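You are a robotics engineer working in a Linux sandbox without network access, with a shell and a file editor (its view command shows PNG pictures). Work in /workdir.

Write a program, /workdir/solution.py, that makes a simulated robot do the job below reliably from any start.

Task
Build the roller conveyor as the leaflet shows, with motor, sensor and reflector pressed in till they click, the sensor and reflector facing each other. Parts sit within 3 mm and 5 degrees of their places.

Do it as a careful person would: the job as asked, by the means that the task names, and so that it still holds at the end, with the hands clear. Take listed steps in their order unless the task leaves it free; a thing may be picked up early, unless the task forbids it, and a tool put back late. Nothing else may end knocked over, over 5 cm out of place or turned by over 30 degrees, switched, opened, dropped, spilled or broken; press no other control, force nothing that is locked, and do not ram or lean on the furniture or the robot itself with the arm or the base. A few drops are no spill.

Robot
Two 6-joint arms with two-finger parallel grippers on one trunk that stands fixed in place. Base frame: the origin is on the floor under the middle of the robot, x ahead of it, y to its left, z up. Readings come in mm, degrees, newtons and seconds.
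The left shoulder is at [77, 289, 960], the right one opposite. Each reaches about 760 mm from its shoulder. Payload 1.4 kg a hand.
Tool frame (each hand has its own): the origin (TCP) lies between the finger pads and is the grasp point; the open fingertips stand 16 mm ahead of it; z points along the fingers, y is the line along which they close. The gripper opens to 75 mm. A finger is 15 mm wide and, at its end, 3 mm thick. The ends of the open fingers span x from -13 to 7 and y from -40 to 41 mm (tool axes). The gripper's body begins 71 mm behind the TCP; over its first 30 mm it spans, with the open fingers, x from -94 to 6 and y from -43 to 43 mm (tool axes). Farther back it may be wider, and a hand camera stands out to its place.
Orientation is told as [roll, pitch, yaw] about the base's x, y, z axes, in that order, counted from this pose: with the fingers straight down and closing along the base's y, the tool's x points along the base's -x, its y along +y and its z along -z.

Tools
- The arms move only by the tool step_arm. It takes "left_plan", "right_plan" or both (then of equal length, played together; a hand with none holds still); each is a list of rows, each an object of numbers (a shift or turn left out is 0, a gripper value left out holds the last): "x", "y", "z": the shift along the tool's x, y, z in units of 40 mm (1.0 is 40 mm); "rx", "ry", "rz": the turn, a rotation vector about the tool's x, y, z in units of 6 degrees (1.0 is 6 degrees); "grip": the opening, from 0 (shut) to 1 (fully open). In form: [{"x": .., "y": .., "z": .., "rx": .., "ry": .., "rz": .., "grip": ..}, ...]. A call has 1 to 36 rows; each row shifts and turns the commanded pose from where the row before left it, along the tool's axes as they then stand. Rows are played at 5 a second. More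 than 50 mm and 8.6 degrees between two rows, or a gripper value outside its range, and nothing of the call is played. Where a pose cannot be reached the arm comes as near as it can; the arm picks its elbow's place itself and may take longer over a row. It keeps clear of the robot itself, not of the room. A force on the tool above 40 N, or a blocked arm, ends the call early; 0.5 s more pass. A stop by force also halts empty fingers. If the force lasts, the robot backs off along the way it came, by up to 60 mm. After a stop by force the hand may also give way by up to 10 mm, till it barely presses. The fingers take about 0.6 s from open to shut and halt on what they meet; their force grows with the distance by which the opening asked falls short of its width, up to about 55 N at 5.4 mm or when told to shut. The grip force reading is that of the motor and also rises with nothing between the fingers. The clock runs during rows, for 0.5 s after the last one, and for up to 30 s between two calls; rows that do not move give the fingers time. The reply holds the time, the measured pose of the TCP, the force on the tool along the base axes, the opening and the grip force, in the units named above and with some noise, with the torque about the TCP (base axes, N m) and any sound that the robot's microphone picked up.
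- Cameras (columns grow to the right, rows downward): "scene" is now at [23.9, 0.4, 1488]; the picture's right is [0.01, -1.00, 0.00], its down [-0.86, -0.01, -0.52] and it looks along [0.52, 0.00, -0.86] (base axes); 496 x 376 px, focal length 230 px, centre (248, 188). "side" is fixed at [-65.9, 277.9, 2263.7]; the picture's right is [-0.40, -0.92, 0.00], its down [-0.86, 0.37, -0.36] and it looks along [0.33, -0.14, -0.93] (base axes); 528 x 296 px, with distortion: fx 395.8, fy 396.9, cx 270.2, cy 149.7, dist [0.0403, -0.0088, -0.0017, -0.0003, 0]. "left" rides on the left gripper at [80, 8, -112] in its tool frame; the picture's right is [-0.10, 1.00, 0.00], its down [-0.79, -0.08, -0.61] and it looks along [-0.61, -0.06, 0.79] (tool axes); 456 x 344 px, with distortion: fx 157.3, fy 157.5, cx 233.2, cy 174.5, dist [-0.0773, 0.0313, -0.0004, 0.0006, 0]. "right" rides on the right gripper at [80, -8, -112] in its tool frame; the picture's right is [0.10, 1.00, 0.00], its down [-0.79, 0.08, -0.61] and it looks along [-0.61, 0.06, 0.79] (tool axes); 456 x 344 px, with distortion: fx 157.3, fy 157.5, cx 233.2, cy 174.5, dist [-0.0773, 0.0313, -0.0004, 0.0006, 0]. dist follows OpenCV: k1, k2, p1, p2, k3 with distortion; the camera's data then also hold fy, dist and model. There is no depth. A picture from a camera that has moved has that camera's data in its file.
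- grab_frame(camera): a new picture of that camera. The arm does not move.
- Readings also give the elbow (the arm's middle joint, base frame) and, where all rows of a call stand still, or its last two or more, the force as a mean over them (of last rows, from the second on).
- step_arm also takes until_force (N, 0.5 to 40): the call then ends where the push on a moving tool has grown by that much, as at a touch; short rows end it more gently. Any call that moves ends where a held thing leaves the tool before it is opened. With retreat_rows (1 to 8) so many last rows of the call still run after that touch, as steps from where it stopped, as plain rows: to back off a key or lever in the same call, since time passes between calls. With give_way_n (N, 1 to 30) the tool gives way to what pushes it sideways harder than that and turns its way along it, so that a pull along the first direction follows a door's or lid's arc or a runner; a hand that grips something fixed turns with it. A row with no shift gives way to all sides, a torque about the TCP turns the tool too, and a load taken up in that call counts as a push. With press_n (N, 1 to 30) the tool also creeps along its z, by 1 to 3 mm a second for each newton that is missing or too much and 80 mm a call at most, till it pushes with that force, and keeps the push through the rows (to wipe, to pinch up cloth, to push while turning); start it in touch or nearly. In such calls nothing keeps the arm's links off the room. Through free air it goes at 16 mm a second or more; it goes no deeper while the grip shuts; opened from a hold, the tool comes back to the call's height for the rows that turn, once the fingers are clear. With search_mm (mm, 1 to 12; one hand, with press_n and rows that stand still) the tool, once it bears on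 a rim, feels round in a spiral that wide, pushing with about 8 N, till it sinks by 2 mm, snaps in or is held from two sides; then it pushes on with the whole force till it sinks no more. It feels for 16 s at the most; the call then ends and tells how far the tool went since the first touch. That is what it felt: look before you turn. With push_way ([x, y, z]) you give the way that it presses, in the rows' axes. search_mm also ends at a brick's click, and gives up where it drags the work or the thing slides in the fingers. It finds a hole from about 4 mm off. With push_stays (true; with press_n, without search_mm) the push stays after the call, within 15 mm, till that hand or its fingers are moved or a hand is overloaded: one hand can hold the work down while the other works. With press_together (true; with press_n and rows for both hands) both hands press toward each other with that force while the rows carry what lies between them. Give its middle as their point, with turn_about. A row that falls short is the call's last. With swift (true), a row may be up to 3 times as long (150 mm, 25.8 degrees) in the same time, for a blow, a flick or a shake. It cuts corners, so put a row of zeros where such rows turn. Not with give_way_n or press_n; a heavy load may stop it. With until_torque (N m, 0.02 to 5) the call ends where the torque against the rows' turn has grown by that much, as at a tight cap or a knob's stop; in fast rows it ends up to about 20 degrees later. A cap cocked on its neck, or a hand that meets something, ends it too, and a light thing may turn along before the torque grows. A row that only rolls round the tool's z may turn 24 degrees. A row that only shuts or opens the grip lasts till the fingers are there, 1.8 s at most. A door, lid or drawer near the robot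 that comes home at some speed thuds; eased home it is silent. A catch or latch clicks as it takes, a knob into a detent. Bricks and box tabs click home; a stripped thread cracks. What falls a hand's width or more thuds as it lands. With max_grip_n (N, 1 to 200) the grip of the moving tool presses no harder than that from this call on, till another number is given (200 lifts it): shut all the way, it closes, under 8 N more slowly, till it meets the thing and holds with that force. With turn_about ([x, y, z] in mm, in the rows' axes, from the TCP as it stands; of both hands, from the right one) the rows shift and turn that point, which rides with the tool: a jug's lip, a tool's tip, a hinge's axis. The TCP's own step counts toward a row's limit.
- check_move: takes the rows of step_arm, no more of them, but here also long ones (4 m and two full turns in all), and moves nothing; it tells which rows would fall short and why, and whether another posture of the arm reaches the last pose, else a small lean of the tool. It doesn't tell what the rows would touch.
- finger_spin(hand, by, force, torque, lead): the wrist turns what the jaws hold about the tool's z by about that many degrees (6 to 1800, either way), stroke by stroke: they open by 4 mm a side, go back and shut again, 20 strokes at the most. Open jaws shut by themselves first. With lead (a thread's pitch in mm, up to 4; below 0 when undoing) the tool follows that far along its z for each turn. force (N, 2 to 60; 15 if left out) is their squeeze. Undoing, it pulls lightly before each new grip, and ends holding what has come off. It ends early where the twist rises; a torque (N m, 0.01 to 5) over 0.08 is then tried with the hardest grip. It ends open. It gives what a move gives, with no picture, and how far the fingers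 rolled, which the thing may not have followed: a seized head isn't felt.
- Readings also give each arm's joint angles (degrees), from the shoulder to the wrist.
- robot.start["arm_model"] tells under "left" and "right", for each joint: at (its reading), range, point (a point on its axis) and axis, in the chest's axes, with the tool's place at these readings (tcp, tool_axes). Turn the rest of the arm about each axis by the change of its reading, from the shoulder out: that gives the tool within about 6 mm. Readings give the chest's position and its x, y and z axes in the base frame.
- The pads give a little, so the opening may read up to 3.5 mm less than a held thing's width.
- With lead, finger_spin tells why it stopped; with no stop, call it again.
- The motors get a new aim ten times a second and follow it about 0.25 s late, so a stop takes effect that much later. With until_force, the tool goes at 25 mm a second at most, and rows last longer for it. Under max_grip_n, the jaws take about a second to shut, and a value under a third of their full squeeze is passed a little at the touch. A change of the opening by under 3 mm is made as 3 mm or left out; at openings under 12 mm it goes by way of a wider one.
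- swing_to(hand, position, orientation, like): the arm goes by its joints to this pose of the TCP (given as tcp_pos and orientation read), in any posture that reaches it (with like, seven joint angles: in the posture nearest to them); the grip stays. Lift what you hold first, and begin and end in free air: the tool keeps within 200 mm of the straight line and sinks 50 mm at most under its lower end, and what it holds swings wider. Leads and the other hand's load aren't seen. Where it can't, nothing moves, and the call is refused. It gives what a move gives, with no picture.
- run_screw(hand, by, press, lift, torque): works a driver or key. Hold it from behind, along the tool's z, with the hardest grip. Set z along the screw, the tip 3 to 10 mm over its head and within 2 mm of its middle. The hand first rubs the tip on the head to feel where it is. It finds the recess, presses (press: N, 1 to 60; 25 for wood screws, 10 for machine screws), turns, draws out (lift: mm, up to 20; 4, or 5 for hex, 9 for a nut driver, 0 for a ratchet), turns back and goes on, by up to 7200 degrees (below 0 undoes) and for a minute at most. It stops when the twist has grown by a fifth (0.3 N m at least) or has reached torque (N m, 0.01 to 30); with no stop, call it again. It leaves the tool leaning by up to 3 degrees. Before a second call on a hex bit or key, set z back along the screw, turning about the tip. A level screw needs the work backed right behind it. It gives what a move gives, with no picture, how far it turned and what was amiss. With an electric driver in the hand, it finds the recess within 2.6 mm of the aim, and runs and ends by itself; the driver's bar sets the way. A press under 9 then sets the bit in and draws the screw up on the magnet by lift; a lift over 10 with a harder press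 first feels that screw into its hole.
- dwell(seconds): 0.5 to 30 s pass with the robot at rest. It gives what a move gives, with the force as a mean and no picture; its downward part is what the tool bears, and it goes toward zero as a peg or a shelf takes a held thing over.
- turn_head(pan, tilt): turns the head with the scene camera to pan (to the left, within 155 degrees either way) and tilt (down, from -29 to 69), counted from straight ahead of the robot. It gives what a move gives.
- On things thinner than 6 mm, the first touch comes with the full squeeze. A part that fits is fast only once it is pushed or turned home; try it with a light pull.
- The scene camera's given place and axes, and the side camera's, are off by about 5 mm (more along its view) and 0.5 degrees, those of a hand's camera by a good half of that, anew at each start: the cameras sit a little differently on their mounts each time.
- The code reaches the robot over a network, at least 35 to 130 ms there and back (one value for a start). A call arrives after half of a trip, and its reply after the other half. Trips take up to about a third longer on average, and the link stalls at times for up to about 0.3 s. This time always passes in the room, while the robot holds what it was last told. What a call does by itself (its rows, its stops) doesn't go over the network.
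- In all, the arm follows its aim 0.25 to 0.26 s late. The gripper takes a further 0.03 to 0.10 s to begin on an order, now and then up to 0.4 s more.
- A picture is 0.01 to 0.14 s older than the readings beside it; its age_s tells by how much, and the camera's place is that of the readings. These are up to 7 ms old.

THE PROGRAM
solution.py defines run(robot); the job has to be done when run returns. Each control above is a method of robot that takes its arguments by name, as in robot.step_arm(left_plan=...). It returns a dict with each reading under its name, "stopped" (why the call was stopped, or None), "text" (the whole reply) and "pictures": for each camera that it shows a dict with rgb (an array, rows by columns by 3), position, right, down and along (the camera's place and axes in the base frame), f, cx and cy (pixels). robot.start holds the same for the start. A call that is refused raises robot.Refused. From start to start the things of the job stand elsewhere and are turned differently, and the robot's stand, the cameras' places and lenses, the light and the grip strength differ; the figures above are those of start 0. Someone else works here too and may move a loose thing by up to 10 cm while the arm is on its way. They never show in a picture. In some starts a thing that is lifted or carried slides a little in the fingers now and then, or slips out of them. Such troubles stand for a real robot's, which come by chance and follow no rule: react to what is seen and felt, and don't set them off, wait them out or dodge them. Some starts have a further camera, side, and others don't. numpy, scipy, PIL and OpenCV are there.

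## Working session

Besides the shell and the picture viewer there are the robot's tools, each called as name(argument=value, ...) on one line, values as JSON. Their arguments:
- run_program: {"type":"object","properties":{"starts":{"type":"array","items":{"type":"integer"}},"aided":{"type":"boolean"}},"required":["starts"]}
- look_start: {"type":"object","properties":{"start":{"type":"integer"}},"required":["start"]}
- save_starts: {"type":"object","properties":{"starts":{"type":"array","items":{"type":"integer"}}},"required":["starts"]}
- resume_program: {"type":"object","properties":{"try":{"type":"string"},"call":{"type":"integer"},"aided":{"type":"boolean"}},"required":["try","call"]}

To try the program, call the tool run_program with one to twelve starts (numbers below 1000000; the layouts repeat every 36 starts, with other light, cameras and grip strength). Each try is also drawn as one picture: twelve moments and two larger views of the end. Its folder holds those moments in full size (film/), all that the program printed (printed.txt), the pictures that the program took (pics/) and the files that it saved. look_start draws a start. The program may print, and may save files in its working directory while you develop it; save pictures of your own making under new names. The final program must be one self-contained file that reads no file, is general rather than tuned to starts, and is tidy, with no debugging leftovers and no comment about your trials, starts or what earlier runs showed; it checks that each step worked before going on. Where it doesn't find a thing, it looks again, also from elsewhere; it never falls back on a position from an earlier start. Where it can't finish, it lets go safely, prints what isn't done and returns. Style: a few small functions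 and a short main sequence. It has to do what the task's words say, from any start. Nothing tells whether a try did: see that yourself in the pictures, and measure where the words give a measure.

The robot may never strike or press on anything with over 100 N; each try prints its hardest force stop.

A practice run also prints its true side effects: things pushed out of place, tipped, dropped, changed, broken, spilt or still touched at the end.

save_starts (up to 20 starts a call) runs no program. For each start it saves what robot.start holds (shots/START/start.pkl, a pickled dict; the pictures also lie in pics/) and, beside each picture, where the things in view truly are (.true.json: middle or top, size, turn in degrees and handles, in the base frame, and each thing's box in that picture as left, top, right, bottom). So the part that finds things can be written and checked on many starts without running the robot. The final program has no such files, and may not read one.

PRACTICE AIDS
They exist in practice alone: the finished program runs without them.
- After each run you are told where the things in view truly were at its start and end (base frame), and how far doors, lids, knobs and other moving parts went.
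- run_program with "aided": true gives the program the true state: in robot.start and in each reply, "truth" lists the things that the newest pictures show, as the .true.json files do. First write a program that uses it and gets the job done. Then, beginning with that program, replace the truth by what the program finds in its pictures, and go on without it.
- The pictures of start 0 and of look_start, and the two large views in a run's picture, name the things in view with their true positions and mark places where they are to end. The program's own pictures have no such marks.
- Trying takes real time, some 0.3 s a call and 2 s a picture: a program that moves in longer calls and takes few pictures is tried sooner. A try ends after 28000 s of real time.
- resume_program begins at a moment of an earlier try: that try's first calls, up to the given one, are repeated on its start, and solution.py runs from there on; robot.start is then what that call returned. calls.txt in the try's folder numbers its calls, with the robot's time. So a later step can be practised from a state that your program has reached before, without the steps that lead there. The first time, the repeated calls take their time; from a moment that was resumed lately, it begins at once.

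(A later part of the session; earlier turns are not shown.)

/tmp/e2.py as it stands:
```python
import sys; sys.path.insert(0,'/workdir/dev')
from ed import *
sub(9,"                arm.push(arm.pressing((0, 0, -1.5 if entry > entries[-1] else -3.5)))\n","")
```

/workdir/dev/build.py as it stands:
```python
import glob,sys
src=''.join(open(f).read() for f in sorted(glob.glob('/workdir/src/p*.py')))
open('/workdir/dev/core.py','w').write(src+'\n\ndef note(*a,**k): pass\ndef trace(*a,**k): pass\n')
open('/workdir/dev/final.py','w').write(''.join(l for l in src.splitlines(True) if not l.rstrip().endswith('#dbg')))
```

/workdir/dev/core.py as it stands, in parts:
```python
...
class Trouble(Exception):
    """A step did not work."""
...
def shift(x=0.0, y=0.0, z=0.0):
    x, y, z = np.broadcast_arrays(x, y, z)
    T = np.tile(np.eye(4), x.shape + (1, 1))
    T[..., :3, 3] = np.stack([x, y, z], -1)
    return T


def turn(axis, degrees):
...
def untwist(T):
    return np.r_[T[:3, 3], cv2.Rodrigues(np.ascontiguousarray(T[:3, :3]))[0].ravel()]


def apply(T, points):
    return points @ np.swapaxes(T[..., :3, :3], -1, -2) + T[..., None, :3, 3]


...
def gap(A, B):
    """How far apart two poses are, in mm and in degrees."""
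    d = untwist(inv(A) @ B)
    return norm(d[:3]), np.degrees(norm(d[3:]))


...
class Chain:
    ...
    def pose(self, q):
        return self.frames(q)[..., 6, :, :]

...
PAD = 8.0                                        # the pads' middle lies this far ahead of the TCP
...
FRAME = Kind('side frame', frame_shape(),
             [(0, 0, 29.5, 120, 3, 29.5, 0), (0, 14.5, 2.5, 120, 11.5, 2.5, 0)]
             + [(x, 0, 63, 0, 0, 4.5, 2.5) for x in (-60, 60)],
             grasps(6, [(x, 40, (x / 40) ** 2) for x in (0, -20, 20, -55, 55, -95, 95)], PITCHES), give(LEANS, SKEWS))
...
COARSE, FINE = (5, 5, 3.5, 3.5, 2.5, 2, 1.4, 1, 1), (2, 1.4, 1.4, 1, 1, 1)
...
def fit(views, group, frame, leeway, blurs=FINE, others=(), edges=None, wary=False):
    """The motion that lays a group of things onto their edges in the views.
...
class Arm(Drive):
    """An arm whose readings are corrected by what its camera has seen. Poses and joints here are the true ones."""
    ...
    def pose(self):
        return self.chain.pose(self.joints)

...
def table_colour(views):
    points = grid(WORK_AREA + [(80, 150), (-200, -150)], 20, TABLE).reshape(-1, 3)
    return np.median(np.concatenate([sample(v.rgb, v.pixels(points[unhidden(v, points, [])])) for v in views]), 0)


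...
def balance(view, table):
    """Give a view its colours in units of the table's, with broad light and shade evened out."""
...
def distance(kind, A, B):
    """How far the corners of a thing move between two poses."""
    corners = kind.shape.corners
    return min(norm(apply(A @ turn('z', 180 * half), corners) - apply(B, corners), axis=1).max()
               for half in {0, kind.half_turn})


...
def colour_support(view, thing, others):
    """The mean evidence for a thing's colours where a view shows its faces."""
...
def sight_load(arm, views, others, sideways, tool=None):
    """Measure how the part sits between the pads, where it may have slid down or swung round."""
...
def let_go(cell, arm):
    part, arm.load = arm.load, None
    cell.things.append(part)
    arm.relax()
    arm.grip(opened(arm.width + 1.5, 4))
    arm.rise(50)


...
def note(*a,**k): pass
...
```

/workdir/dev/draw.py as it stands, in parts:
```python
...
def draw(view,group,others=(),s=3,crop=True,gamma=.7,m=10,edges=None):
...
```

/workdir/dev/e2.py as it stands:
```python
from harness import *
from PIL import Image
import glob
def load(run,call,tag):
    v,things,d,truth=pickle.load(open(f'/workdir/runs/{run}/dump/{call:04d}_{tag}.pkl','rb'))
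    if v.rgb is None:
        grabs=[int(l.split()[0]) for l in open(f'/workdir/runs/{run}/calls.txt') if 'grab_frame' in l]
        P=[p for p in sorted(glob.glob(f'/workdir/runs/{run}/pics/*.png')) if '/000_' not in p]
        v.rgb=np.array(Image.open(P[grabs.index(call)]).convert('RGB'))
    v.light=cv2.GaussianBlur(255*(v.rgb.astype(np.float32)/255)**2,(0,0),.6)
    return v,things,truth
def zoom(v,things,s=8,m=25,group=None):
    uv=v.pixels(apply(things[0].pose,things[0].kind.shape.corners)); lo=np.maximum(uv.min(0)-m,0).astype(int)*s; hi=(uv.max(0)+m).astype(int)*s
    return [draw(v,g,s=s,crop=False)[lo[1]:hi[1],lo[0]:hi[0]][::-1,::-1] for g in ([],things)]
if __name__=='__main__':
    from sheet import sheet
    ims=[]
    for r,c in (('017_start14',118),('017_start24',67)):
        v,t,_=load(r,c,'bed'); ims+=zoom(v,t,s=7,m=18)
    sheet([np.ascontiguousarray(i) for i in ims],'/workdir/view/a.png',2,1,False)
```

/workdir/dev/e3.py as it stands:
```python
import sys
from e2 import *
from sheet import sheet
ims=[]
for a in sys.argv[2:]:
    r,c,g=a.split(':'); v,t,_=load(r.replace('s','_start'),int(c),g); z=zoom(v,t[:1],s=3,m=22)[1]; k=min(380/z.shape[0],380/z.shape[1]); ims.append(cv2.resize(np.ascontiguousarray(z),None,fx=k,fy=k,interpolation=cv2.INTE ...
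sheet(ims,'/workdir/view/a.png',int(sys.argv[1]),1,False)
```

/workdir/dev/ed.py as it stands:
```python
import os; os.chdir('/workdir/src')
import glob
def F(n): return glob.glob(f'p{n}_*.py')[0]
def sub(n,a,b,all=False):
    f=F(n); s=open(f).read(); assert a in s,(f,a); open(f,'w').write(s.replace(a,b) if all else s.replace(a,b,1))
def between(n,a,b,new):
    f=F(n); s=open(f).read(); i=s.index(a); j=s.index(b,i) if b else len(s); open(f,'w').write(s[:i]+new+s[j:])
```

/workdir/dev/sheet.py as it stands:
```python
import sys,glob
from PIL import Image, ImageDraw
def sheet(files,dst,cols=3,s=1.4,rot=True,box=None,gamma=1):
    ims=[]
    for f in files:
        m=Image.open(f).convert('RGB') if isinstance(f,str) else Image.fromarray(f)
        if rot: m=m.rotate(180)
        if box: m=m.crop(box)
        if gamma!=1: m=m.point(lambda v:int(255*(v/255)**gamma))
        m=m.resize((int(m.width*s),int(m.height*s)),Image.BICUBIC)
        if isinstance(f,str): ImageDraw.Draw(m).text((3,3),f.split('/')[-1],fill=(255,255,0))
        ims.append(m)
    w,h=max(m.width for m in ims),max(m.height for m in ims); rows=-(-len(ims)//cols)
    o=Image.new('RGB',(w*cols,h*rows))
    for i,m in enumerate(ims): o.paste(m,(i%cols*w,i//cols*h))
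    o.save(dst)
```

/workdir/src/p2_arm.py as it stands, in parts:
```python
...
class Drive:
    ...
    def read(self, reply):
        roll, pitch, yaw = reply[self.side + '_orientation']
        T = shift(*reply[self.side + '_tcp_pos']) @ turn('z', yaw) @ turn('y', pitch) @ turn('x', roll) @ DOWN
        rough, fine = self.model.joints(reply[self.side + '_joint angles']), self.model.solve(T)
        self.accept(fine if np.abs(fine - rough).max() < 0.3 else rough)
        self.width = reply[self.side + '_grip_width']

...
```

View /workdir/view/a.png

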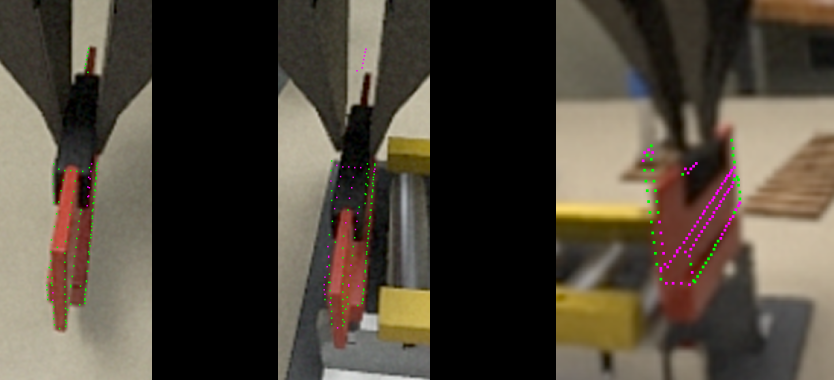

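```bash
cd /workdir/dev; cat > /tmp/e.py <<'EOF'
from ed import *
between(9,"def sight_load(","def let_go(",'''def sight_load(arm, views, others, sideways, tool=None):
    """Measure how the part sits between the pads, where it may have slid down or swung round."""
    tool, part, options = arm.pose if tool is None else tool, arm.load, []
    frame = tool @ shift(z=PAD) @ turn('y', np.degrees(np.arctan2(-tool[2, 0], -tool[2, 2])))
    for down, swing in itertools.product((0, 7, 14, 21), (0, -12, 12)):
        part.pose = frame @ shift(z=down) @ turn('y', swing) @ inv(frame) @ tool @ arm.hold
        found = fit(views, [part], frame, (sideways, 0.7, 3, 0.7, 3, 0.7), COARSE[1:] + FINE[-1:], others, wary=True)
        part.pose = found.motion @ part.pose
        support = np.mean([colour_support(view, part, others) for view in views])
        options.append((found.quality + support - 0.06 * bool(down or swing) - down / 400, found.quality, part.pose))
    _, quality, part.pose = max(options, key=lambda option: option[0])
    note('load', quality, int(np.argmax([o[0] for o in options])), untwist(inv(frame) @ part.pose @ inv(tool @ arm.hold) @ frame), arm.width, view=(views[0], [part]))  #dbg
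    if quality < 0.25:
        raise Trouble(f'the {part.kind.name} does not show in the fingers')
    arm.hold = inv(tool) @ part.pose


''')
EOF
python /tmp/e.py; python build.py; cat > wl1.py <<'EOF'
import sys,glob
from e2 import *
import core
rng=np.random.default_rng(0)
files=sorted(glob.glob('../runs/026_start*/dump/*_load.pkl')); rng.shuffle(files)
N=int(sys.argv[1]); res=[]
log=[]; core.note=lambda *a,**k: log.append(a)
for f in files[:N]:
    run=f.split('/')[2]; call=int(f.split('/')[-1][:4]); v,t,truth=load(run,call,'load'); part=t[0]
    st=pickle.load(open(f'../shots/{run.split("start")[1]}/start.pkl','rb')) if os.path.exists(f'../shots/{run.split("start")[1]}/start.pkl') else None
    side=[l for l in open(f'../runs/{run}/calls.txt') if 'grab_frame' in l and int(l.split()[0])<=call]
    best=None
    for h in('left','right'):
        a=Arm(type('R',(),{'start':st})(),h); tool=v.pose@inv(a.mount); d=min(gap(inv(tool)@part.pose,inv(g))[1] for g in part.kind.grips)
        d=abs((inv(tool)@part.pose@shift(*part.kind.shape.middle))[1,3]) if part.kind is not FRAME else abs((inv(tool)@part.pose@shift(z=40))[1,3])
        if best is None or d<best[0]: best=d,a,tool
    _,a,tool=best; a.table=table_colour([v]); balance(v,a.table); a.load=part; P=part.pose.copy()
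    frame = tool @ shift(z=PAD) @ turn('y', np.degrees(np.arctan2(-tool[2, 0], -tool[2, 2])))
    out=[]
    for dz,dp in ((0,0),(rng.uniform(5,20),rng.uniform(-10,10))):
        a.hold=inv(tool)@frame@shift(z=-dz)@turn('y',dp)@inv(frame)@P; t0=time.time()
        try: sight_load(a,[v],[],1.5,tool); e=distance(part.kind,P,part.pose)
        except Trouble: e=99
        out.append((e,log[-1][1],log[-1][2],dz,time.time()-t0))
    res.append([o[0] for o in out])
    if out[0][0]>3 or out[1][0]>4: print(run,call,part.kind.name,' | '.join(' '.join(f'{x:.2f}' for x in o) for o in out))
res=np.array(res); print((res>3).mean(0),(res>6).mean(0),out[0][4])
EOF
python wl1.py 120
```

```text
026_start15 456 drive roller 0.68 0.66 26.90 0.00 0.01 | 99.00 0.24 20.03 11.26 0.01
026_start8 399 side frame 4.40 0.62 158.10 0.00 0.01 | 9.28 0.56 152.26 5.00 0.01
026_start11 598 end stop 1.26 0.49 113.13 0.00 0.01 | 24.14 0.46 84.73 17.78 0.01
026_start6 451 steel roller 2.40 0.52 53.57 0.00 0.01 | 15.41 0.39 50.44 15.56 0.00
026_start23 330 steel roller 0.73 0.72 54.90 0.00 0.01 | 24.13 0.36 40.55 19.73 0.01
026_start9 446 steel roller 0.60 0.68 55.54 0.00 0.01 | 13.88 0.54 51.27 11.36 0.00
026_start9 172 side frame 1.15 0.79 152.46 0.00 0.01 | 20.98 0.58 141.93 19.61 0.01
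026_start2 594 guide rail 0.28 0.88 74.05 0.00 0.01 | 36.08 0.66 70.23 16.30 0.01
026_start14 509 steel roller 1.71 0.44 51.76 0.00 0.01 | 18.53 0.32 48.81 12.14 0.01
026_start8 243 side frame 1.96 0.59 150.58 0.00 0.01 | 17.63 0.52 140.84 15.52 0.01
026_start11 1064 end stop 1.22 0.48 115.01 0.00 0.01 | 18.90 0.28 90.74 16.51 0.01
026_start6 293 drive roller 3.63 0.56 53.92 0.00 0.01 | 5.06 0.47 49.38 6.11 0.00
026_start23 122 motor 0.16 0.79 56.43 0.00 0.01 | 14.63 0.35 42.45 11.43 0.00
026_start15 700 steel roller 1.54 0.40 36.64 0.00 0.01 | 27.53 0.49 20.03 13.79 0.00
026_start8 502 side frame 2.02 0.66 165.87 0.00 0.01 | 13.07 0.42 127.12 19.01 0.01
026_start14 476 steel roller 2.31 0.56 51.84 0.00 0.01 | 18.55 0.41 44.98 17.36 0.00
026_start14 950 reflector 1.63 0.77 116.83 0.00 0.01 | 19.60 0.48 90.41 13.75 0.01
026_start6 127 motor 0.66 0.59 57.17 0.00 0.01 | 99.00 0.24 47.95 15.67 0.01
026_start15 653 steel roller 2.30 0.41 53.50 0.00 0.01 | 18.02 0.31 43.81 17.39 0.00
026_start23 600 guide rail 0.52 0.88 73.43 0.00 0.01 | 33.22 0.60 64.74 17.20 0.01
026_start2 351 steel roller 2.70 0.54 52.57 0.00 0.01 | 19.62 0.61 38.43 10.26 0.00
026_start14 742 guide rail 0.32 0.88 78.15 0.00 0.01 | 6.30 0.65 71.88 10.88 0.01
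026_start11 673 end stop 0.62 0.57 128.96 0.00 0.01 | 12.82 0.49 116.10 11.59 0.01
026_start9 565 guide rail 0.41 0.86 62.27 0.00 0.01 | 6.37 0.73 71.09 6.91 0.01
026_start15 754 guide rail 0.25 0.70 66.01 0.00 0.01 | 19.36 0.53 61.48 9.20 0.01
026_start11 648 end stop 2.63 0.62 123.79 0.00 0.01 | 22.25 0.44 102.64 17.94 0.01
026_start9 136 motor 0.30 0.82 83.69 0.00 0.01 | 10.07 0.41 65.73 12.27 0.01
026_start11 321 steel roller 0.67 0.74 56.75 0.00 0.01 | 4.84 0.73 52.80 6.29 0.01
026_start8 273 side frame 1.25 0.59 148.80 0.00 0.01 | 14.27 0.46 141.76 9.92 0.01
026_start2 640 end stop 1.23 0.60 107.62 0.00 0.01 | 13.69 0.54 86.31 15.12 0.01
026_start15 575 steel roller 1.79 0.49 50.56 0.00 0.01 | 12.12 0.41 47.08 9.95 0.00
026_start2 575 guide rail 0.34 0.85 74.03 0.00 0.01 | 9.89 0.77 70.35 7.99 0.01
026_start8 323 side frame 2.36 0.66 154.72 0.00 0.01 | 12.54 0.57 157.44 5.36 0.01
026_start14 415 steel roller 0.27 0.74 52.15 0.00 0.01 | 22.58 0.31 40.33 18.25 0.01
026_start14 125 motor 1.08 0.52 53.90 0.00 0.01 | 16.43 0.33 35.30 13.35 0.01
026_start8 224 side frame 0.57 0.62 150.72 0.00 0.01 | 24.89 0.52 128.53 13.37 0.01
026_start14 945 reflector 0.57 0.73 115.18 0.00 0.01 | 16.13 0.52 99.93 15.69 0.01
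026_start23 248 side frame 1.61 0.81 123.92 0.00 0.01 | 24.22 0.37 98.05 14.69 0.01
026_start15 670 steel roller 0.67 0.75 36.32 0.00 0.01 | 6.34 0.73 25.05 6.11 0.00
026_start23 643 end stop 2.52 0.74 117.75 0.00 0.01 | 16.27 0.72 100.12 13.62 0.01
026_start23 334 steel roller 2.02 0.51 54.99 0.00 0.01 | 25.02 0.31 41.16 19.88 0.01
026_start2 428 steel roller 0.82 0.68 32.28 0.00 0.01 | 6.49 0.45 25.48 7.28 0.00
026_start11 790 end stop 0.98 0.59 123.30 0.00 0.01 | 19.14 0.57 103.14 15.44 0.01
026_start4 106 motor 1.02 0.71 80.99 0.00 0.01 | 7.37 0.57 87.04 9.69 0.01
026_start2 109 motor 1.72 0.49 52.94 0.00 0.01 | 26.98 0.47 40.01 18.52 0.01
026_start9 400 steel roller 1.89 0.58 53.18 0.00 0.01 | 15.23 0.38 50.10 8.58 0.00
026_start2 473 steel roller 0.78 0.60 28.88 0.00 0.01 | 17.89 0.52 23.92 13.77 0.00
026_start11 1039 end stop 1.32 0.47 116.09 0.00 0.01 | 16.32 0.41 106.53 8.84 0.01
026_start9 85 motor 0.10 0.88 72.87 0.00 0.01 | 10.98 0.39 60.19 7.87 0.01
026_start14 782 guide rail 0.09 0.92 77.40 0.00 0.01 | 5.66 0.87 70.15 6.61 0.01
026_start15 96 motor 0.20 0.84 68.25 0.00 0.01 | 10.43 0.60 58.68 10.92 0.01
026_start8 519 side frame 3.37 0.66 161.26 0.00 0.01 | 20.04 0.42 124.58 16.23 0.01
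026_start2 618 end stop 0.44 0.65 107.07 0.00 0.01 | 27.71 0.48 73.16 15.89 0.01
026_start2 477 steel roller 1.30 0.49 29.78 0.00 0.01 | 9.40 0.42 27.93 10.29 0.00
026_start15 758 guide rail 0.64 0.74 66.10 0.00 0.01 | 24.12 0.49 62.11 11.40 0.01
026_start11 77 motor 0.77 0.78 93.27 0.00 0.01 | 10.45 0.48 83.33 7.91 0.01
026_start9 429 steel roller 4.21 0.49 52.46 0.00 0.01 | 7.41 0.45 48.79 7.44 0.00
026_start14 350 drive roller 0.85 0.56 54.57 0.00 0.01 | 18.87 0.36 41.37 17.33 0.00
026_start9 334 steel roller 0.59 0.67 54.10 0.00 0.01 | 9.21 0.40 47.44 12.00 0.00
026_start7 134 motor 0.86 0.64 68.95 0.00 0.01 | 17.36 0.46 57.86 15.21 0.01
026_start11 1270 end stop 0.34 0.49 116.04 0.00 0.01 | 21.02 0.27 88.38 16.36 0.01
026_start14 454 steel roller 1.30 0.36 53.48 0.00 0.01 | 26.61 0.33 40.20 18.69 0.00
026_start2 378 steel roller 3.74 0.44 49.65 0.00 0.01 | 6.23 0.48 41.22 6.30 0.00
026_start23 638 end stop 0.28 0.79 113.00 0.00 0.01 | 18.17 0.62 94.66 10.95 0.01
026_start11 541 guide rail 0.57 0.89 62.08 0.00 0.01 | 30.08 0.72 56.67 19.07 0.00
026_start23 707 sensor 1.30 0.71 88.71 0.00 0.01 | 20.48 0.40 81.16 19.86 0.01
026_start6 430 steel roller 0.41 0.61 55.42 0.00 0.01 | 24.72 0.33 39.39 17.46 0.01
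026_start15 554 steel roller 0.90 0.42 54.36 0.00 0.01 | 20.73 0.35 49.22 13.80 0.01
026_start23 363 steel roller 1.44 0.43 53.51 0.00 0.01 | 24.21 0.34 47.57 15.75 0.01
026_start14 323 drive roller 1.78 0.66 54.41 0.00 0.01 | 17.47 0.37 46.45 13.62 0.00
026_start23 498 steel roller 0.53 0.68 33.99 0.00 0.01 | 22.41 0.42 20.45 17.56 0.00
026_start9 378 steel roller 1.96 0.39 51.81 0.00 0.01 | 21.02 0.33 41.87 18.33 0.00
026_start14 806 end stop 1.70 0.67 112.47 0.00 0.01 | 9.43 0.65 97.51 10.35 0.01
026_start9 484 steel roller 3.16 0.56 54.21 0.00 0.01 | 8.98 0.37 50.08 8.40 0.01
026_start6 472 steel roller 0.26 0.75 35.43 0.00 0.01 | 14.45 0.25 12.39 13.04 0.00
026_start23 178 side frame 0.13 0.80 99.38 0.00 0.01 | 28.04 0.45 85.19 16.41 0.01
026_start7 78 motor 0.16 0.81 102.52 0.00 0.01 | 12.30 0.44 94.24 14.37 0.01
026_start14 367 steel roller 0.92 0.70 52.73 0.00 0.01 | 14.18 0.36 47.71 14.21 0.01
026_start14 870 sensor 0.61 0.73 97.32 0.00 0.01 | 16.62 0.48 95.80 13.78 0.01
026_start6 516 guide rail 0.79 0.87 72.11 0.00 0.01 | 16.10 0.74 68.19 12.80 0.01
026_start8 616 side frame 0.45 0.67 159.13 0.00 0.01 | 13.34 0.68 152.16 9.30 0.01
026_start9 284 drive roller 0.77 0.77 54.35 0.00 0.01 | 19.04 0.29 47.95 15.43 0.00
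026_start2 137 side frame 0.37 0.63 149.77 0.00 0.01 | 16.34 0.30 134.86 7.93 0.01
026_start14 678 steel roller 4.04 0.53 52.19 0.00 0.01 | 15.61 0.51 49.02 15.07 0.01
026_start6 79 motor 0.19 0.77 74.29 0.00 0.01 | 99.00 0.18 69.44 17.62 0.01
026_start11 815 end stop 0.92 0.65 122.08 0.00 0.01 | 15.96 0.53 100.73 12.14 0.01
026_start8 584 side frame 2.28 0.66 159.70 0.00 0.01 | 4.15 0.60 142.75 7.34 0.01
026_start23 102 motor 1.80 0.70 90.17 0.00 0.01 | 18.85 0.33 70.50 17.66 0.01
026_start11 855 end stop 0.58 0.62 122.84 0.00 0.01 | 12.94 0.45 103.84 10.53 0.01
026_start2 452 steel roller 0.91 0.49 33.05 0.00 0.01 | 17.43 0.36 23.56 13.45 0.00
026_start11 176 side frame 3.43 0.65 157.64 0.00 0.01 | 10.02 0.56 162.04 10.82 0.01
026_start15 75 motor 0.29 0.72 96.96 0.00 0.01 | 17.28 0.42 76.95 18.15 0.01
026_start23 546 guide rail 0.37 0.78 43.69 0.00 0.01 | 12.84 0.69 42.48 5.72 0.01
026_start23 475 steel roller 4.20 0.47 54.42 0.00 0.01 | 17.84 0.30 47.09 14.54 0.00
026_start6 161 side frame 0.47 0.80 154.17 0.00 0.01 | 13.49 0.67 147.12 14.10 0.01
026_start11 713 end stop 0.81 0.53 121.65 0.00 0.01 | 4.24 0.56 119.21 6.76 0.01
026_start14 567 steel roller 0.15 0.71 54.20 0.00 0.01 | 20.75 0.65 38.44 17.23 0.00
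026_start6 166 side frame 2.39 0.81 153.94 0.00 0.01 | 5.72 0.74 149.41 6.13 0.01
026_start11 562 guide rail 0.81 0.93 73.55 0.00 0.01 | 17.54 0.91 59.26 7.88 0.00
026_start23 231 side frame 0.68 0.71 122.88 0.00 0.01 | 25.75 0.32 84.58 16.60 0.01
026_start15 430 side frame 0.67 0.77 133.69 0.00 0.01 | 6.11 0.70 128.11 10.98 0.01
026_start14 703 guide rail 0.24 0.74 48.63 0.00 0.01 | 12.55 0.54 38.68 9.16 0.01
026_start9 503 steel roller 0.56 0.62 53.50 0.00 0.01 | 17.41 0.47 46.46 13.65 0.00
026_start6 616 sensor 0.21 0.75 83.41 0.00 0.01 | 6.12 0.58 85.35 10.33 0.01
026_start1 108 motor 0.58 0.79 63.33 0.00 0.01 | 18.69 0.29 51.09 15.14 0.01
026_start7 103 motor 0.36 0.86 66.71 0.00 0.01 | 9.91 0.49 62.21 10.81 0.01
026_start7 81 motor 0.35 0.83 102.51 0.00 0.01 | 8.85 0.51 107.03 13.88 0.01
026_start11 316 steel roller 0.38 0.77 56.13 0.00 0.01 | 4.59 0.69 50.14 9.55 0.00
026_start9 107 motor 0.15 0.87 84.01 0.00 0.01 | 9.29 0.39 62.24 14.19 0.01
026_start8 163 side frame 0.26 0.82 149.73 0.00 0.01 | 16.93 0.56 140.29 19.79 0.01
026_start15 183 motor 0.52 0.66 68.80 0.00 0.01 | 15.31 0.46 60.22 17.65 0.01
026_start15 674 steel roller 2.63 0.71 35.89 0.00 0.01 | 23.08 0.41 21.55 18.13 0.00
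026_start6 99 motor 0.76 0.81 78.79 0.00 0.01 | 6.63 0.65 92.29 8.93 0.01
[0.075      0.95833333] [0.         0.88333333] 0.007300853729248047Traceback (most recent call last):
  File "/tmp/e.py", line 1, in <module>
    from ed import *
ModuleNotFoundError: No module named 'ed'
numpy/_core/fromnumeric.py:3860: RuntimeWarning: Mean of empty slice.
  return _methods._mean(a, axis=axis, dtype=dtype,
numpy/_core/_methods.py:136: RuntimeWarning: invalid value encountered in divide
  ret = um.true_divide(
/workdir/dev/core.py:1116: RuntimeWarning: invalid value encountered in divide
  off = ((r - b + 1j * (g - (r + b) / 2)) / total - hue) * np.exp(-1j * np.angle(hue))
```

```bash
cd /workdir/dev; printf '#!/bin/sh\ncd /workdir/dev; (echo "from ed import *"; cat) > /tmp/edit_now.py; PYTHONPATH=/workdir/dev python /tmp/edit_now.py && python build.py\n' > /workdir/dev/E; chmod +x E; ./E < /tmp/e.py; sed -i 's/a.table=table_colour(\[v\]); balance(v,a.table)/v.tones=v.tones if getattr(v,"tones",None) is not None else None; a.table=TC(run,v); balance(v,a.table)/' wl1.py; python - <<'EOF'
s=open('wl1.py').read()
s=s.replace("N=int(sys.argv[1])","""import functools
@functools.cache
def cellof(run): return pickle.load(open(f'../runs/{run}/step0.pkl','rb'))[0]
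def TC(run,v): return cellof(run).arms[h=='right'].table
N=int(sys.argv[1])""").replace("if best is None or d<best[0]: best=d,a,tool","if best is None or d<best[0]: best=d,a,tool,h").replace("_,a,tool=best","_,a,tool,h=best").replace("if out[0][0]>3 or out[1][0]>4:","if out[0][0]>4.5 or out[1][0]>8:")
open('wl1.py','w').write(s)
EOF
python wl1.py 120 2>&1 | tail -25
```

```text
026_start11 1039 end stop 22.05 0.58 8.00 0.00 0.10 | 25.23 0.49 4.00 8.84 0.09
026_start2 477 steel roller 1.30 0.49 0.00 0.00 0.07 | 12.79 0.52 5.00 10.29 0.06
026_start7 134 motor 0.86 0.64 0.00 0.00 0.10 | 14.00 0.66 4.00 15.21 0.09
026_start11 1270 end stop 0.34 0.49 0.00 0.00 0.11 | 12.79 0.48 4.00 16.36 0.10
026_start14 454 steel roller 1.30 0.36 0.00 0.00 0.08 | 20.17 0.50 8.00 18.69 0.07
026_start2 378 steel roller 11.17 0.54 1.00 0.00 0.08 | 6.23 0.48 0.00 6.30 0.08
026_start11 541 guide rail 0.57 0.89 0.00 0.00 0.07 | 23.39 0.82 3.00 19.07 0.07
026_start6 430 steel roller 0.41 0.61 0.00 0.00 0.09 | 23.53 0.53 2.00 17.46 0.07
026_start15 554 steel roller 0.90 0.42 0.00 0.00 0.08 | 20.73 0.35 0.00 13.80 0.07
026_start23 363 steel roller 1.44 0.43 0.00 0.00 0.07 | 14.69 0.44 4.00 15.75 0.07
026_start23 498 steel roller 0.53 0.68 0.00 0.00 0.07 | 10.55 0.59 9.00 17.56 0.06
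026_start9 378 steel roller 1.96 0.39 0.00 0.00 0.07 | 9.36 0.44 3.00 18.33 0.07
026_start6 472 steel roller 0.26 0.75 0.00 0.00 0.07 | 25.79 0.76 11.00 13.04 0.06
026_start6 516 guide rail 0.79 0.87 0.00 0.00 0.08 | 16.10 0.74 0.00 12.80 0.08
026_start8 616 side frame 0.45 0.67 0.00 0.00 0.12 | 13.34 0.68 0.00 9.30 0.13
026_start14 678 steel roller 12.80 0.60 1.00 0.00 0.07 | 15.61 0.51 0.00 15.07 0.07
026_start11 855 end stop 0.58 0.62 0.00 0.00 0.10 | 23.44 0.66 11.00 10.53 0.10
026_start23 546 guide rail 0.37 0.78 0.00 0.00 0.08 | 12.84 0.69 0.00 5.72 0.08
026_start23 475 steel roller 4.20 0.47 0.00 0.00 0.08 | 26.54 0.42 2.00 14.54 0.07
026_start6 161 side frame 0.47 0.80 0.00 0.00 0.13 | 13.49 0.67 0.00 14.10 0.12
026_start14 567 steel roller 0.15 0.71 0.00 0.00 0.08 | 20.75 0.65 0.00 17.23 0.07
026_start11 562 guide rail 0.81 0.93 0.00 0.00 0.08 | 17.54 0.91 0.00 7.88 0.07
026_start23 231 side frame 0.68 0.71 0.00 0.00 0.12 | 10.98 0.52 4.00 16.60 0.10
026_start15 183 motor 10.31 0.72 2.00 0.00 0.09 | 9.21 0.73 5.00 17.65 0.09
[0.13333333 0.675     ] [0.075      0.45833333] 0.10890555381774902
```

```bash
cd /workdir/dev; ./E <<'EOF'
sub(9,"for down, swing in itertools.product((0, 7, 14, 21), (0, -12, 12)):","for down, swing in [(down, 0) for down in range(0, 25, 4)] + [(0, a / part.kind.shape.radius) for a in (-450, 450)]:")
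sub(9,"- 0.06 * bool(down or swing) - down / 400","- 0.08 * bool(down or swing) - down / 400")
EOF
python - <<'EOF'
s=open('wl1.py').read()
s=s.replace("rng.uniform(-10,10)","rng.uniform(-2,2)").replace("    out=[]\n","""    out=[]; V=[v]
    if os.path.exists(f.replace('_load','_both')):
        w=load(run,call,'both')[0]
        if norm(w.pose-v.pose)>20: balance(w,cellof(run).arms[h!='right'].table); V.append(w)
    if len(V)!=int(sys.argv[2]): continue
""").replace("sight_load(a,[v],[],1.5,tool)","sight_load(a,V,[],3 if len(V)>1 else 1.5,tool)")
open('wl1.py','w').write(s)
EOF
python wl1.py 400 2 2>&1 | tail -22;  python wl1.py 400 1 2>&1 | tail -22
```

```text
026_start11 888 end stop 0.37 0.54 0.00 0.00 0.15 | 10.16 0.55 6.00 16.64 0.13
026_start8 567 side frame 0.93 0.52 0.00 0.00 0.22 | 8.88 0.58 5.00 16.70 0.21
026_start11 1192 end stop 0.63 0.43 0.00 0.00 0.14 | 9.34 0.42 5.00 9.74 0.13
026_start14 231 side frame 4.90 0.68 0.00 0.00 0.19 | 4.85 0.67 0.00 6.15 0.18
026_start11 352 steel roller 2.72 0.39 0.00 0.00 0.10 | 8.93 0.44 0.00 6.96 0.09
026_start14 397 steel roller 1.21 0.46 0.00 0.00 0.11 | 21.06 0.48 7.00 14.85 0.10
026_start15 142 motor 10.61 0.67 8.00 0.00 0.14 | 9.70 0.62 0.00 11.40 0.13
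026_start11 298 drive roller 0.74 0.46 0.00 0.00 0.10 | 11.29 0.40 0.00 10.66 0.09
026_start9 540 steel roller 1.56 0.51 0.00 0.00 0.10 | 15.51 0.37 0.00 10.33 0.10
026_start8 631 side frame 1.08 0.53 0.00 0.00 0.20 | 8.90 0.50 0.00 16.27 0.19
026_start23 683 end stop 0.69 0.56 0.00 0.00 0.18 | 24.48 0.45 0.00 19.07 0.16
026_start6 345 steel roller 1.67 0.50 0.00 0.00 0.10 | 21.08 0.40 0.00 16.35 0.09
026_start11 955 end stop 0.43 0.53 0.00 0.00 0.14 | 12.09 0.51 5.00 11.77 0.13
026_start23 389 steel roller 0.52 0.46 0.00 0.00 0.10 | 17.10 0.45 0.00 10.65 0.09
026_start11 690 end stop 1.68 0.57 0.00 0.00 0.14 | 9.61 0.50 0.00 11.01 0.13
026_start15 608 steel roller 2.63 0.41 0.00 0.00 0.10 | 17.38 0.42 0.00 17.91 0.09
026_start2 323 steel roller 0.42 0.47 0.00 0.00 0.09 | 10.29 0.50 0.00 8.38 0.09
026_start23 434 steel roller 0.27 0.50 0.00 0.00 0.09 | 9.66 0.53 2.00 6.84 0.09
026_start11 1089 end stop 0.49 0.44 0.00 0.00 0.13 | 14.24 0.48 6.00 10.78 0.12
026_start6 383 steel roller 2.37 0.50 0.00 0.00 0.10 | 8.81 0.55 5.00 10.93 0.09
026_start6 409 steel roller 1.04 0.40 0.00 0.00 0.10 | 8.87 0.36 0.00 6.86 0.10
[0.05349794 0.30452675] [0.02057613 0.20576132] 0.09792709350585938
026_start6 516 guide rail 0.79 0.87 0.00 0.00 0.05 | 11.61 0.75 0.00 10.88 0.05
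026_start14 567 steel roller 0.15 0.71 0.00 0.00 0.05 | 13.88 0.67 0.00 9.92 0.05
026_start11 131 side frame 1.02 0.62 0.00 0.00 0.09 | 11.30 0.49 0.00 15.44 0.08
026_start2 208 side frame 2.50 0.60 0.00 0.00 0.09 | 13.66 0.52 0.00 15.89 0.08
026_start2 534 guide rail 0.12 0.82 0.00 0.00 0.05 | 12.33 0.73 0.00 11.40 0.05
026_start8 218 side frame 5.60 0.52 0.00 0.00 0.08 | 3.61 0.47 0.00 7.91 0.08
026_start2 206 side frame 4.76 0.55 0.00 0.00 0.08 | 3.79 0.55 0.00 6.30 0.08
026_start23 82 motor 0.33 0.32 0.00 0.00 0.07 | 18.25 0.29 0.00 17.46 0.07
026_start23 79 motor 1.00 0.30 0.00 0.00 0.07 | 13.82 0.28 0.00 14.21 0.07
026_start6 267 drive roller 0.28 0.78 0.00 0.00 0.05 | 8.26 0.74 0.00 10.82 0.05
026_start15 210 motor 11.24 0.79 8.00 0.00 0.07 | 12.17 0.70 8.00 7.88 0.06
026_start6 562 guide rail 0.13 0.85 0.00 0.00 0.06 | 14.34 0.80 7.00 8.93 0.05
026_start2 234 side frame 3.35 0.65 0.00 0.00 0.08 | 8.64 0.57 0.00 14.79 0.08
026_start15 919 reflector 0.61 0.69 0.00 0.00 0.08 | 12.69 0.57 0.00 16.64 0.07
Traceback (most recent call last):
  File "/workdir/dev/wl1.py", line 35, in <module>
    res=np.array(res); print((res>3).mean(0),(res>6).mean(0),out[0][4])
                                                             ~~~^^^
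IndexError: list index out of range
```

```bash
cd /workdir/dev; ./E <<'EOF'
sub(9,"- 0.08 * bool(down or swing) - down / 400","- 0.06 * bool(down or swing)")
sub(9,"for down, swing in [(down, 0) for down in range(0, 25, 4)] + [(0, a / part.kind.shape.radius) for a in (-450, 450)]:",
"""depth = np.ptp(apply(inv(frame) @ tool @ arm.hold, part.kind.shape.corners)[:, 2])
    for down, swing in [(down, 0) for down in np.arange(0, min(depth / 2.5, 25), 4)] + [(0, a / part.kind.shape.radius) for a in (-450, 450)]:""")
EOF
python - <<'EOF'
s=open('wl1.py').read()
s=s.replace("rng.uniform(5,20)","rng.uniform(4,8 if 'roll' in part.kind.name or part.kind is RAIL else 14 if part.kind is MOTOR else 20)").replace("res=np.array(res); print((res>3).mean(0),(res>6).mean(0),out[0][4])","""res=np.array(res); kinds=np.array(kinds)
for k in set(kinds): r=res[kinds==k]; print(k,len(r),(r>4).mean(0).round(2),(r>7).mean(0).round(2))""").replace("res=[]","res=[]; kinds=[]").replace("    res.append(","    kinds.append(part.kind.name); res.append(").replace("if out[0][0]>4.5 or out[1][0]>8:","if out[0][0]>7:").replace("    if len(V)!=","    if run=='026_start11' and part.kind is STOP and call>598: continue\n    if len(V)!=")
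open('wl1.py','w').write(s)
EOF
python wl1.py 600 2 2>&1 | tail -22;  python wl1.py 600 1 2>&1 | tail -22
```

```text
026_start11 598 end stop 19.36 0.73 2.00 0.00 0.15 | 18.77 0.73 3.00 4.00 0.14
026_start15 183 motor 10.98 0.67 5.00 0.00 0.08 | 8.96 0.66 2.00 13.91 0.08
026_start2 405 steel roller 7.49 0.49 2.00 0.00 0.05 | 4.75 0.43 0.00 7.51 0.05
026_start15 161 motor 10.36 0.70 5.00 0.00 0.09 | 9.23 0.57 0.00 12.16 0.08
026_start15 123 motor 10.67 0.70 5.00 0.00 0.09 | 10.81 0.70 5.00 7.98 0.08
026_start11 352 steel roller 11.85 0.45 4.00 0.00 0.05 | 7.00 0.45 0.00 6.92 0.05
026_start15 142 motor 10.61 0.67 5.00 0.00 0.09 | 8.53 0.62 0.00 8.73 0.08
026_start15 608 steel roller 8.96 0.47 4.00 0.00 0.06 | 11.23 0.49 0.00 7.03 0.06
026_start8 646 side frame 7.05 0.57 7.00 0.00 0.22 | 3.80 0.53 1.00 16.73 0.22
drive roller 14 [0.   0.21] [0.   0.07]
motor 28 [0.14 0.21] [0.14 0.21]
end stop 13 [0.08 0.08] [0.08 0.08]
reflector 6 [0. 0.] [0. 0.]
steel roller 67 [0.07 0.28] [0.04 0.15]
guide rail 25 [0. 0.] [0. 0.]
sensor 5 [0. 0.] [0. 0.]
side frame 56 [0.07 0.09] [0.02 0.  ]
026_start15 210 motor 11.24 0.79 5.00 0.00 0.04 | 11.37 0.75 5.00 5.92 0.04
drive roller 9 [0. 0.] [0. 0.]
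motor 41 [0.05 0.15] [0.02 0.07]
side frame 19 [0.11 0.05] [0. 0.]
guide rail 15 [0.  0.6] [0.   0.27]
sensor 7 [0. 0.] [0. 0.]
steel roller 34 [0.03 0.09] [0. 0.]
end stop 6 [0. 0.] [0. 0.]
reflector 7 [0.   0.14] [0. 0.]
```

```bash
cd /workdir/dev; grep -n "" ../runs/026_start15/notes.txt | sed -n '/^[0-9]*:11[0-9] /,/^[0-9]*:14[4-9] /p' | grep -v "nudge\|view \|twins" | cut -d: -f2- | cut -c1-130 | head -24; python e3.py 4 026s15:118:load 026s15:123:load 026s15:123:both 026s15:210:load 2>&1 | tail -1; ls ../runs/026_start15/dump | grep load | head -8
```

```text
110 256s slid 1 [1.4 1.4 4.5 -4.1 -4.1 -0.1]
111 259s upright [4.2 2.6 4.8 -0.0 -0.4 -0.1]
113 260s bed [2.0 0.4 5.5 -0.5 -0.2 -0.0] true [-80.4 10.3 21.8] err [-0.2 0.1 0.8]
115 268s bed [2.0 0.4 5.6 -0.6 0.1 -0.0] true [-80.4 10.3 21.8] err [-0.2 0.3 0.9]
115 268s sunk 5.40 5.84
116 270s press 12 [2.2 0.4 4.4 -0.7 0.5 0.0]
117 272s press 18 [0.5 0.2 0.2 -0.8 1.2 -0.0]
118 273s press 24 [2.7 0.7 -1.9 -0.8 1.2 -0.0]
120 277s watch 6.15 323.82 73.80
122 281s bed [6.2 2.5 43.9 -1.0 1.2 -0.2] true [-81.8 14.5 63.8] err [-1.0 0.5 -3.0]
123 281s load 0.54 109.91 [1.6 0.2 0.3 -0.0 -1.4 0.1] 27.50
123 281s both [7.4 2.3 43.6 -1.1 2.6 -0.3] true [-81.8 14.5 63.8] err [-0.8 2.1 -3.5]
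123 281s corner [3.4 inf inf 1.9] 0
125 283s bed [-12.0 -5.0 19.5 -4.5 6.4 -0.2] true [-76.2 -3.4 38.8] err [-0.0 1.8 -3.3]
127 285s bed [-9.4 -5.2 16.0 -4.5 5.8 -0.2] true [-76.9 -1.3 34.8] err [0.8 2.1 -2.7]
129 286s bed [-6.8 -4.2 12.2 -4.5 5.0 -0.1] true [-77.5 1.8 31.8] err [0.5 1.4 -3.4]
129 286s aimed [0.4 0.5 0.4 0.4 -0.4 0.1] [0.4 0.2 1.0] 3
130 287s dipped 4.60 [-3.9 -3.7 5.4 -4.3 4.2 -0.1]
131 289s slid 1 [3.4 0.5 2.2 -4.3 3.6 -0.1]
132 291s upright [3.5 1.1 1.3 -0.1 -0.0 0.2]
134 293s bed [4.0 0.2 1.2 -0.4 0.2 0.2] true [-80.4 10.3 21.8] err [-0.0 2.3 -3.5]
134 293s sunk 0.96 1.35
135 295s press 12 [4.6 0.5 0.8 -0.4 0.1 0.1]
136 297s press 18 [4.9 0.1 0.1 -0.5 0.0 0.1]
FileNotFoundError: [Errno 2] No such file or directory: '/workdir/runs/026_start15/dump/0118_load.pkl'
0075_load.pkl
0078_load.pkl
0096_load.pkl
0100_load.pkl
0123_load.pkl
0142_load.pkl
0161_load.pkl
0183_load.pkl
```

```bash
cd /workdir/dev; cat rs1.py; grep -n "" ../runs/026_start8/notes.txt | sed -n '/STEP 2 /,/STEP 3/p' | grep "twins\|refresh side\|TROUBLE\|close" | head -24 | cut -d: -f2- | cut -c1-120; cat pic.py
```

```text
import sys,glob,re,numpy as np,collections
D=collections.defaultdict(list)
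for d in sum((glob.glob(f'/workdir/runs/{a}*') for a in sys.argv[1:]),[]):
    for l in open(d+'/notes.txt'):
        m=re.match(r'\d+ \S+ refresh (.*?) ([\d.]+) ([-\d.]+) ([\d.]+)(?: off \[(.*)\])?',l)
        if m and m[5]: D[m[1]].append((float(m[3]),np.linalg.norm(list(map(float,m[5].split())))))
for k,v in D.items():
    v=np.array(v); g=v[v[:,1]<15,0]; b=v[v[:,1]>=15,0]
    print(k,len(g),np.percentile(g,[0,3,10,50]).round(2) if len(g) else '','bad',np.sort(b).round(2)[-8:])
199 472s refresh side frame 1.00 0.93 2.30 off [-16.4 6.8 -3.2]
199 472s twins [0.93 0.96] [0 0] [0.93 0.96]
201 479s refresh side frame 0.89 0.58 263.46 off [-17.5 25.2 0.7]
201 479s twins [0.58 0.41] [0 0] [0.58 0.41]
201 479s TROUBLE the side frame is not where it was
209 496s refresh side frame 0.92 0.63 3.74 off [-17.3 24.0 -2.6]
209 496s twins [0.63 0.47] [0 0] [1.21 0.88]
211 500s refresh side frame 0.82 0.52 3.16 off [-17.6 25.5 -0.3]
211 500s twins [0.52 0.37] [0 0] [1.73 1.25]
213 502s close 30 0.67 232.04 [-0.8 0.3 0.3 -0.0 -0.1 -0.0]
213 502s close 30 0.61 467.42 [-0.4 -0.1 0.2 0.0 -0.0 -0.0]
215 504s close 0 0.60 205.26 [-0.6 -0.2 0.1 0.1 -0.1 -0.1]
215 504s close 0 0.60 643.23 [-0.1 -0.1 0.5 0.0 -0.1 -0.0]
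215 504s twins [0.47 0.31] [0 0] [2.19 1.55]
311 660s TROUBLE the side frame does not go in
430 839s TROUBLE the side frame does not go in
554 1031s TROUBLE the side frame does not go in
658 1210s TROUBLE the side frame does not go in
import sys,glob,re,numpy as np
from PIL import Image
from sheet import sheet
def pic(run,call):
    d=f'/workdir/runs/{run}'; calls=[int(l.split()[0]) for l in open(d+'/calls.txt') if 'grab_frame' in l]
    fs=sorted((f for f in glob.glob(d+'/pics/*.png') if not f.split('/')[-1].startswith('000')),key=lambda f:int(f.split('/')[-1].split('_')[0]))
    return fs[calls.index(call)]
if __name__=='__main__':
    ims=[]
    for a in sys.argv[3:]:
        run,c=a.split(':'); f=pic(run.replace('s','_start'),int(c)); im=np.array(Image.open(f).convert('RGB')); ims.append(im if 'scene' in f else np.ascontiguousarray(im[::-1,::-1]))
    sheet(ims,'/workdir/view/a.png',int(sys.argv[1]),float(sys.argv[2]),False)
```

```bash
cd /workdir/dev; cat > c1.py <<'EOF'
from e2 import *
from sheet import sheet
ims=[]
for c in (213,215):
    v,t,truth=load('026_start8',c,'close'); ims.append(np.ascontiguousarray(draw(v,t,s=1.4 and 2,crop=False)[::-1,::-1]))
sheet(ims,'/workdir/view/a.png',2,.75,False)
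EOF
python c1.py
```

```text
(no output)
```

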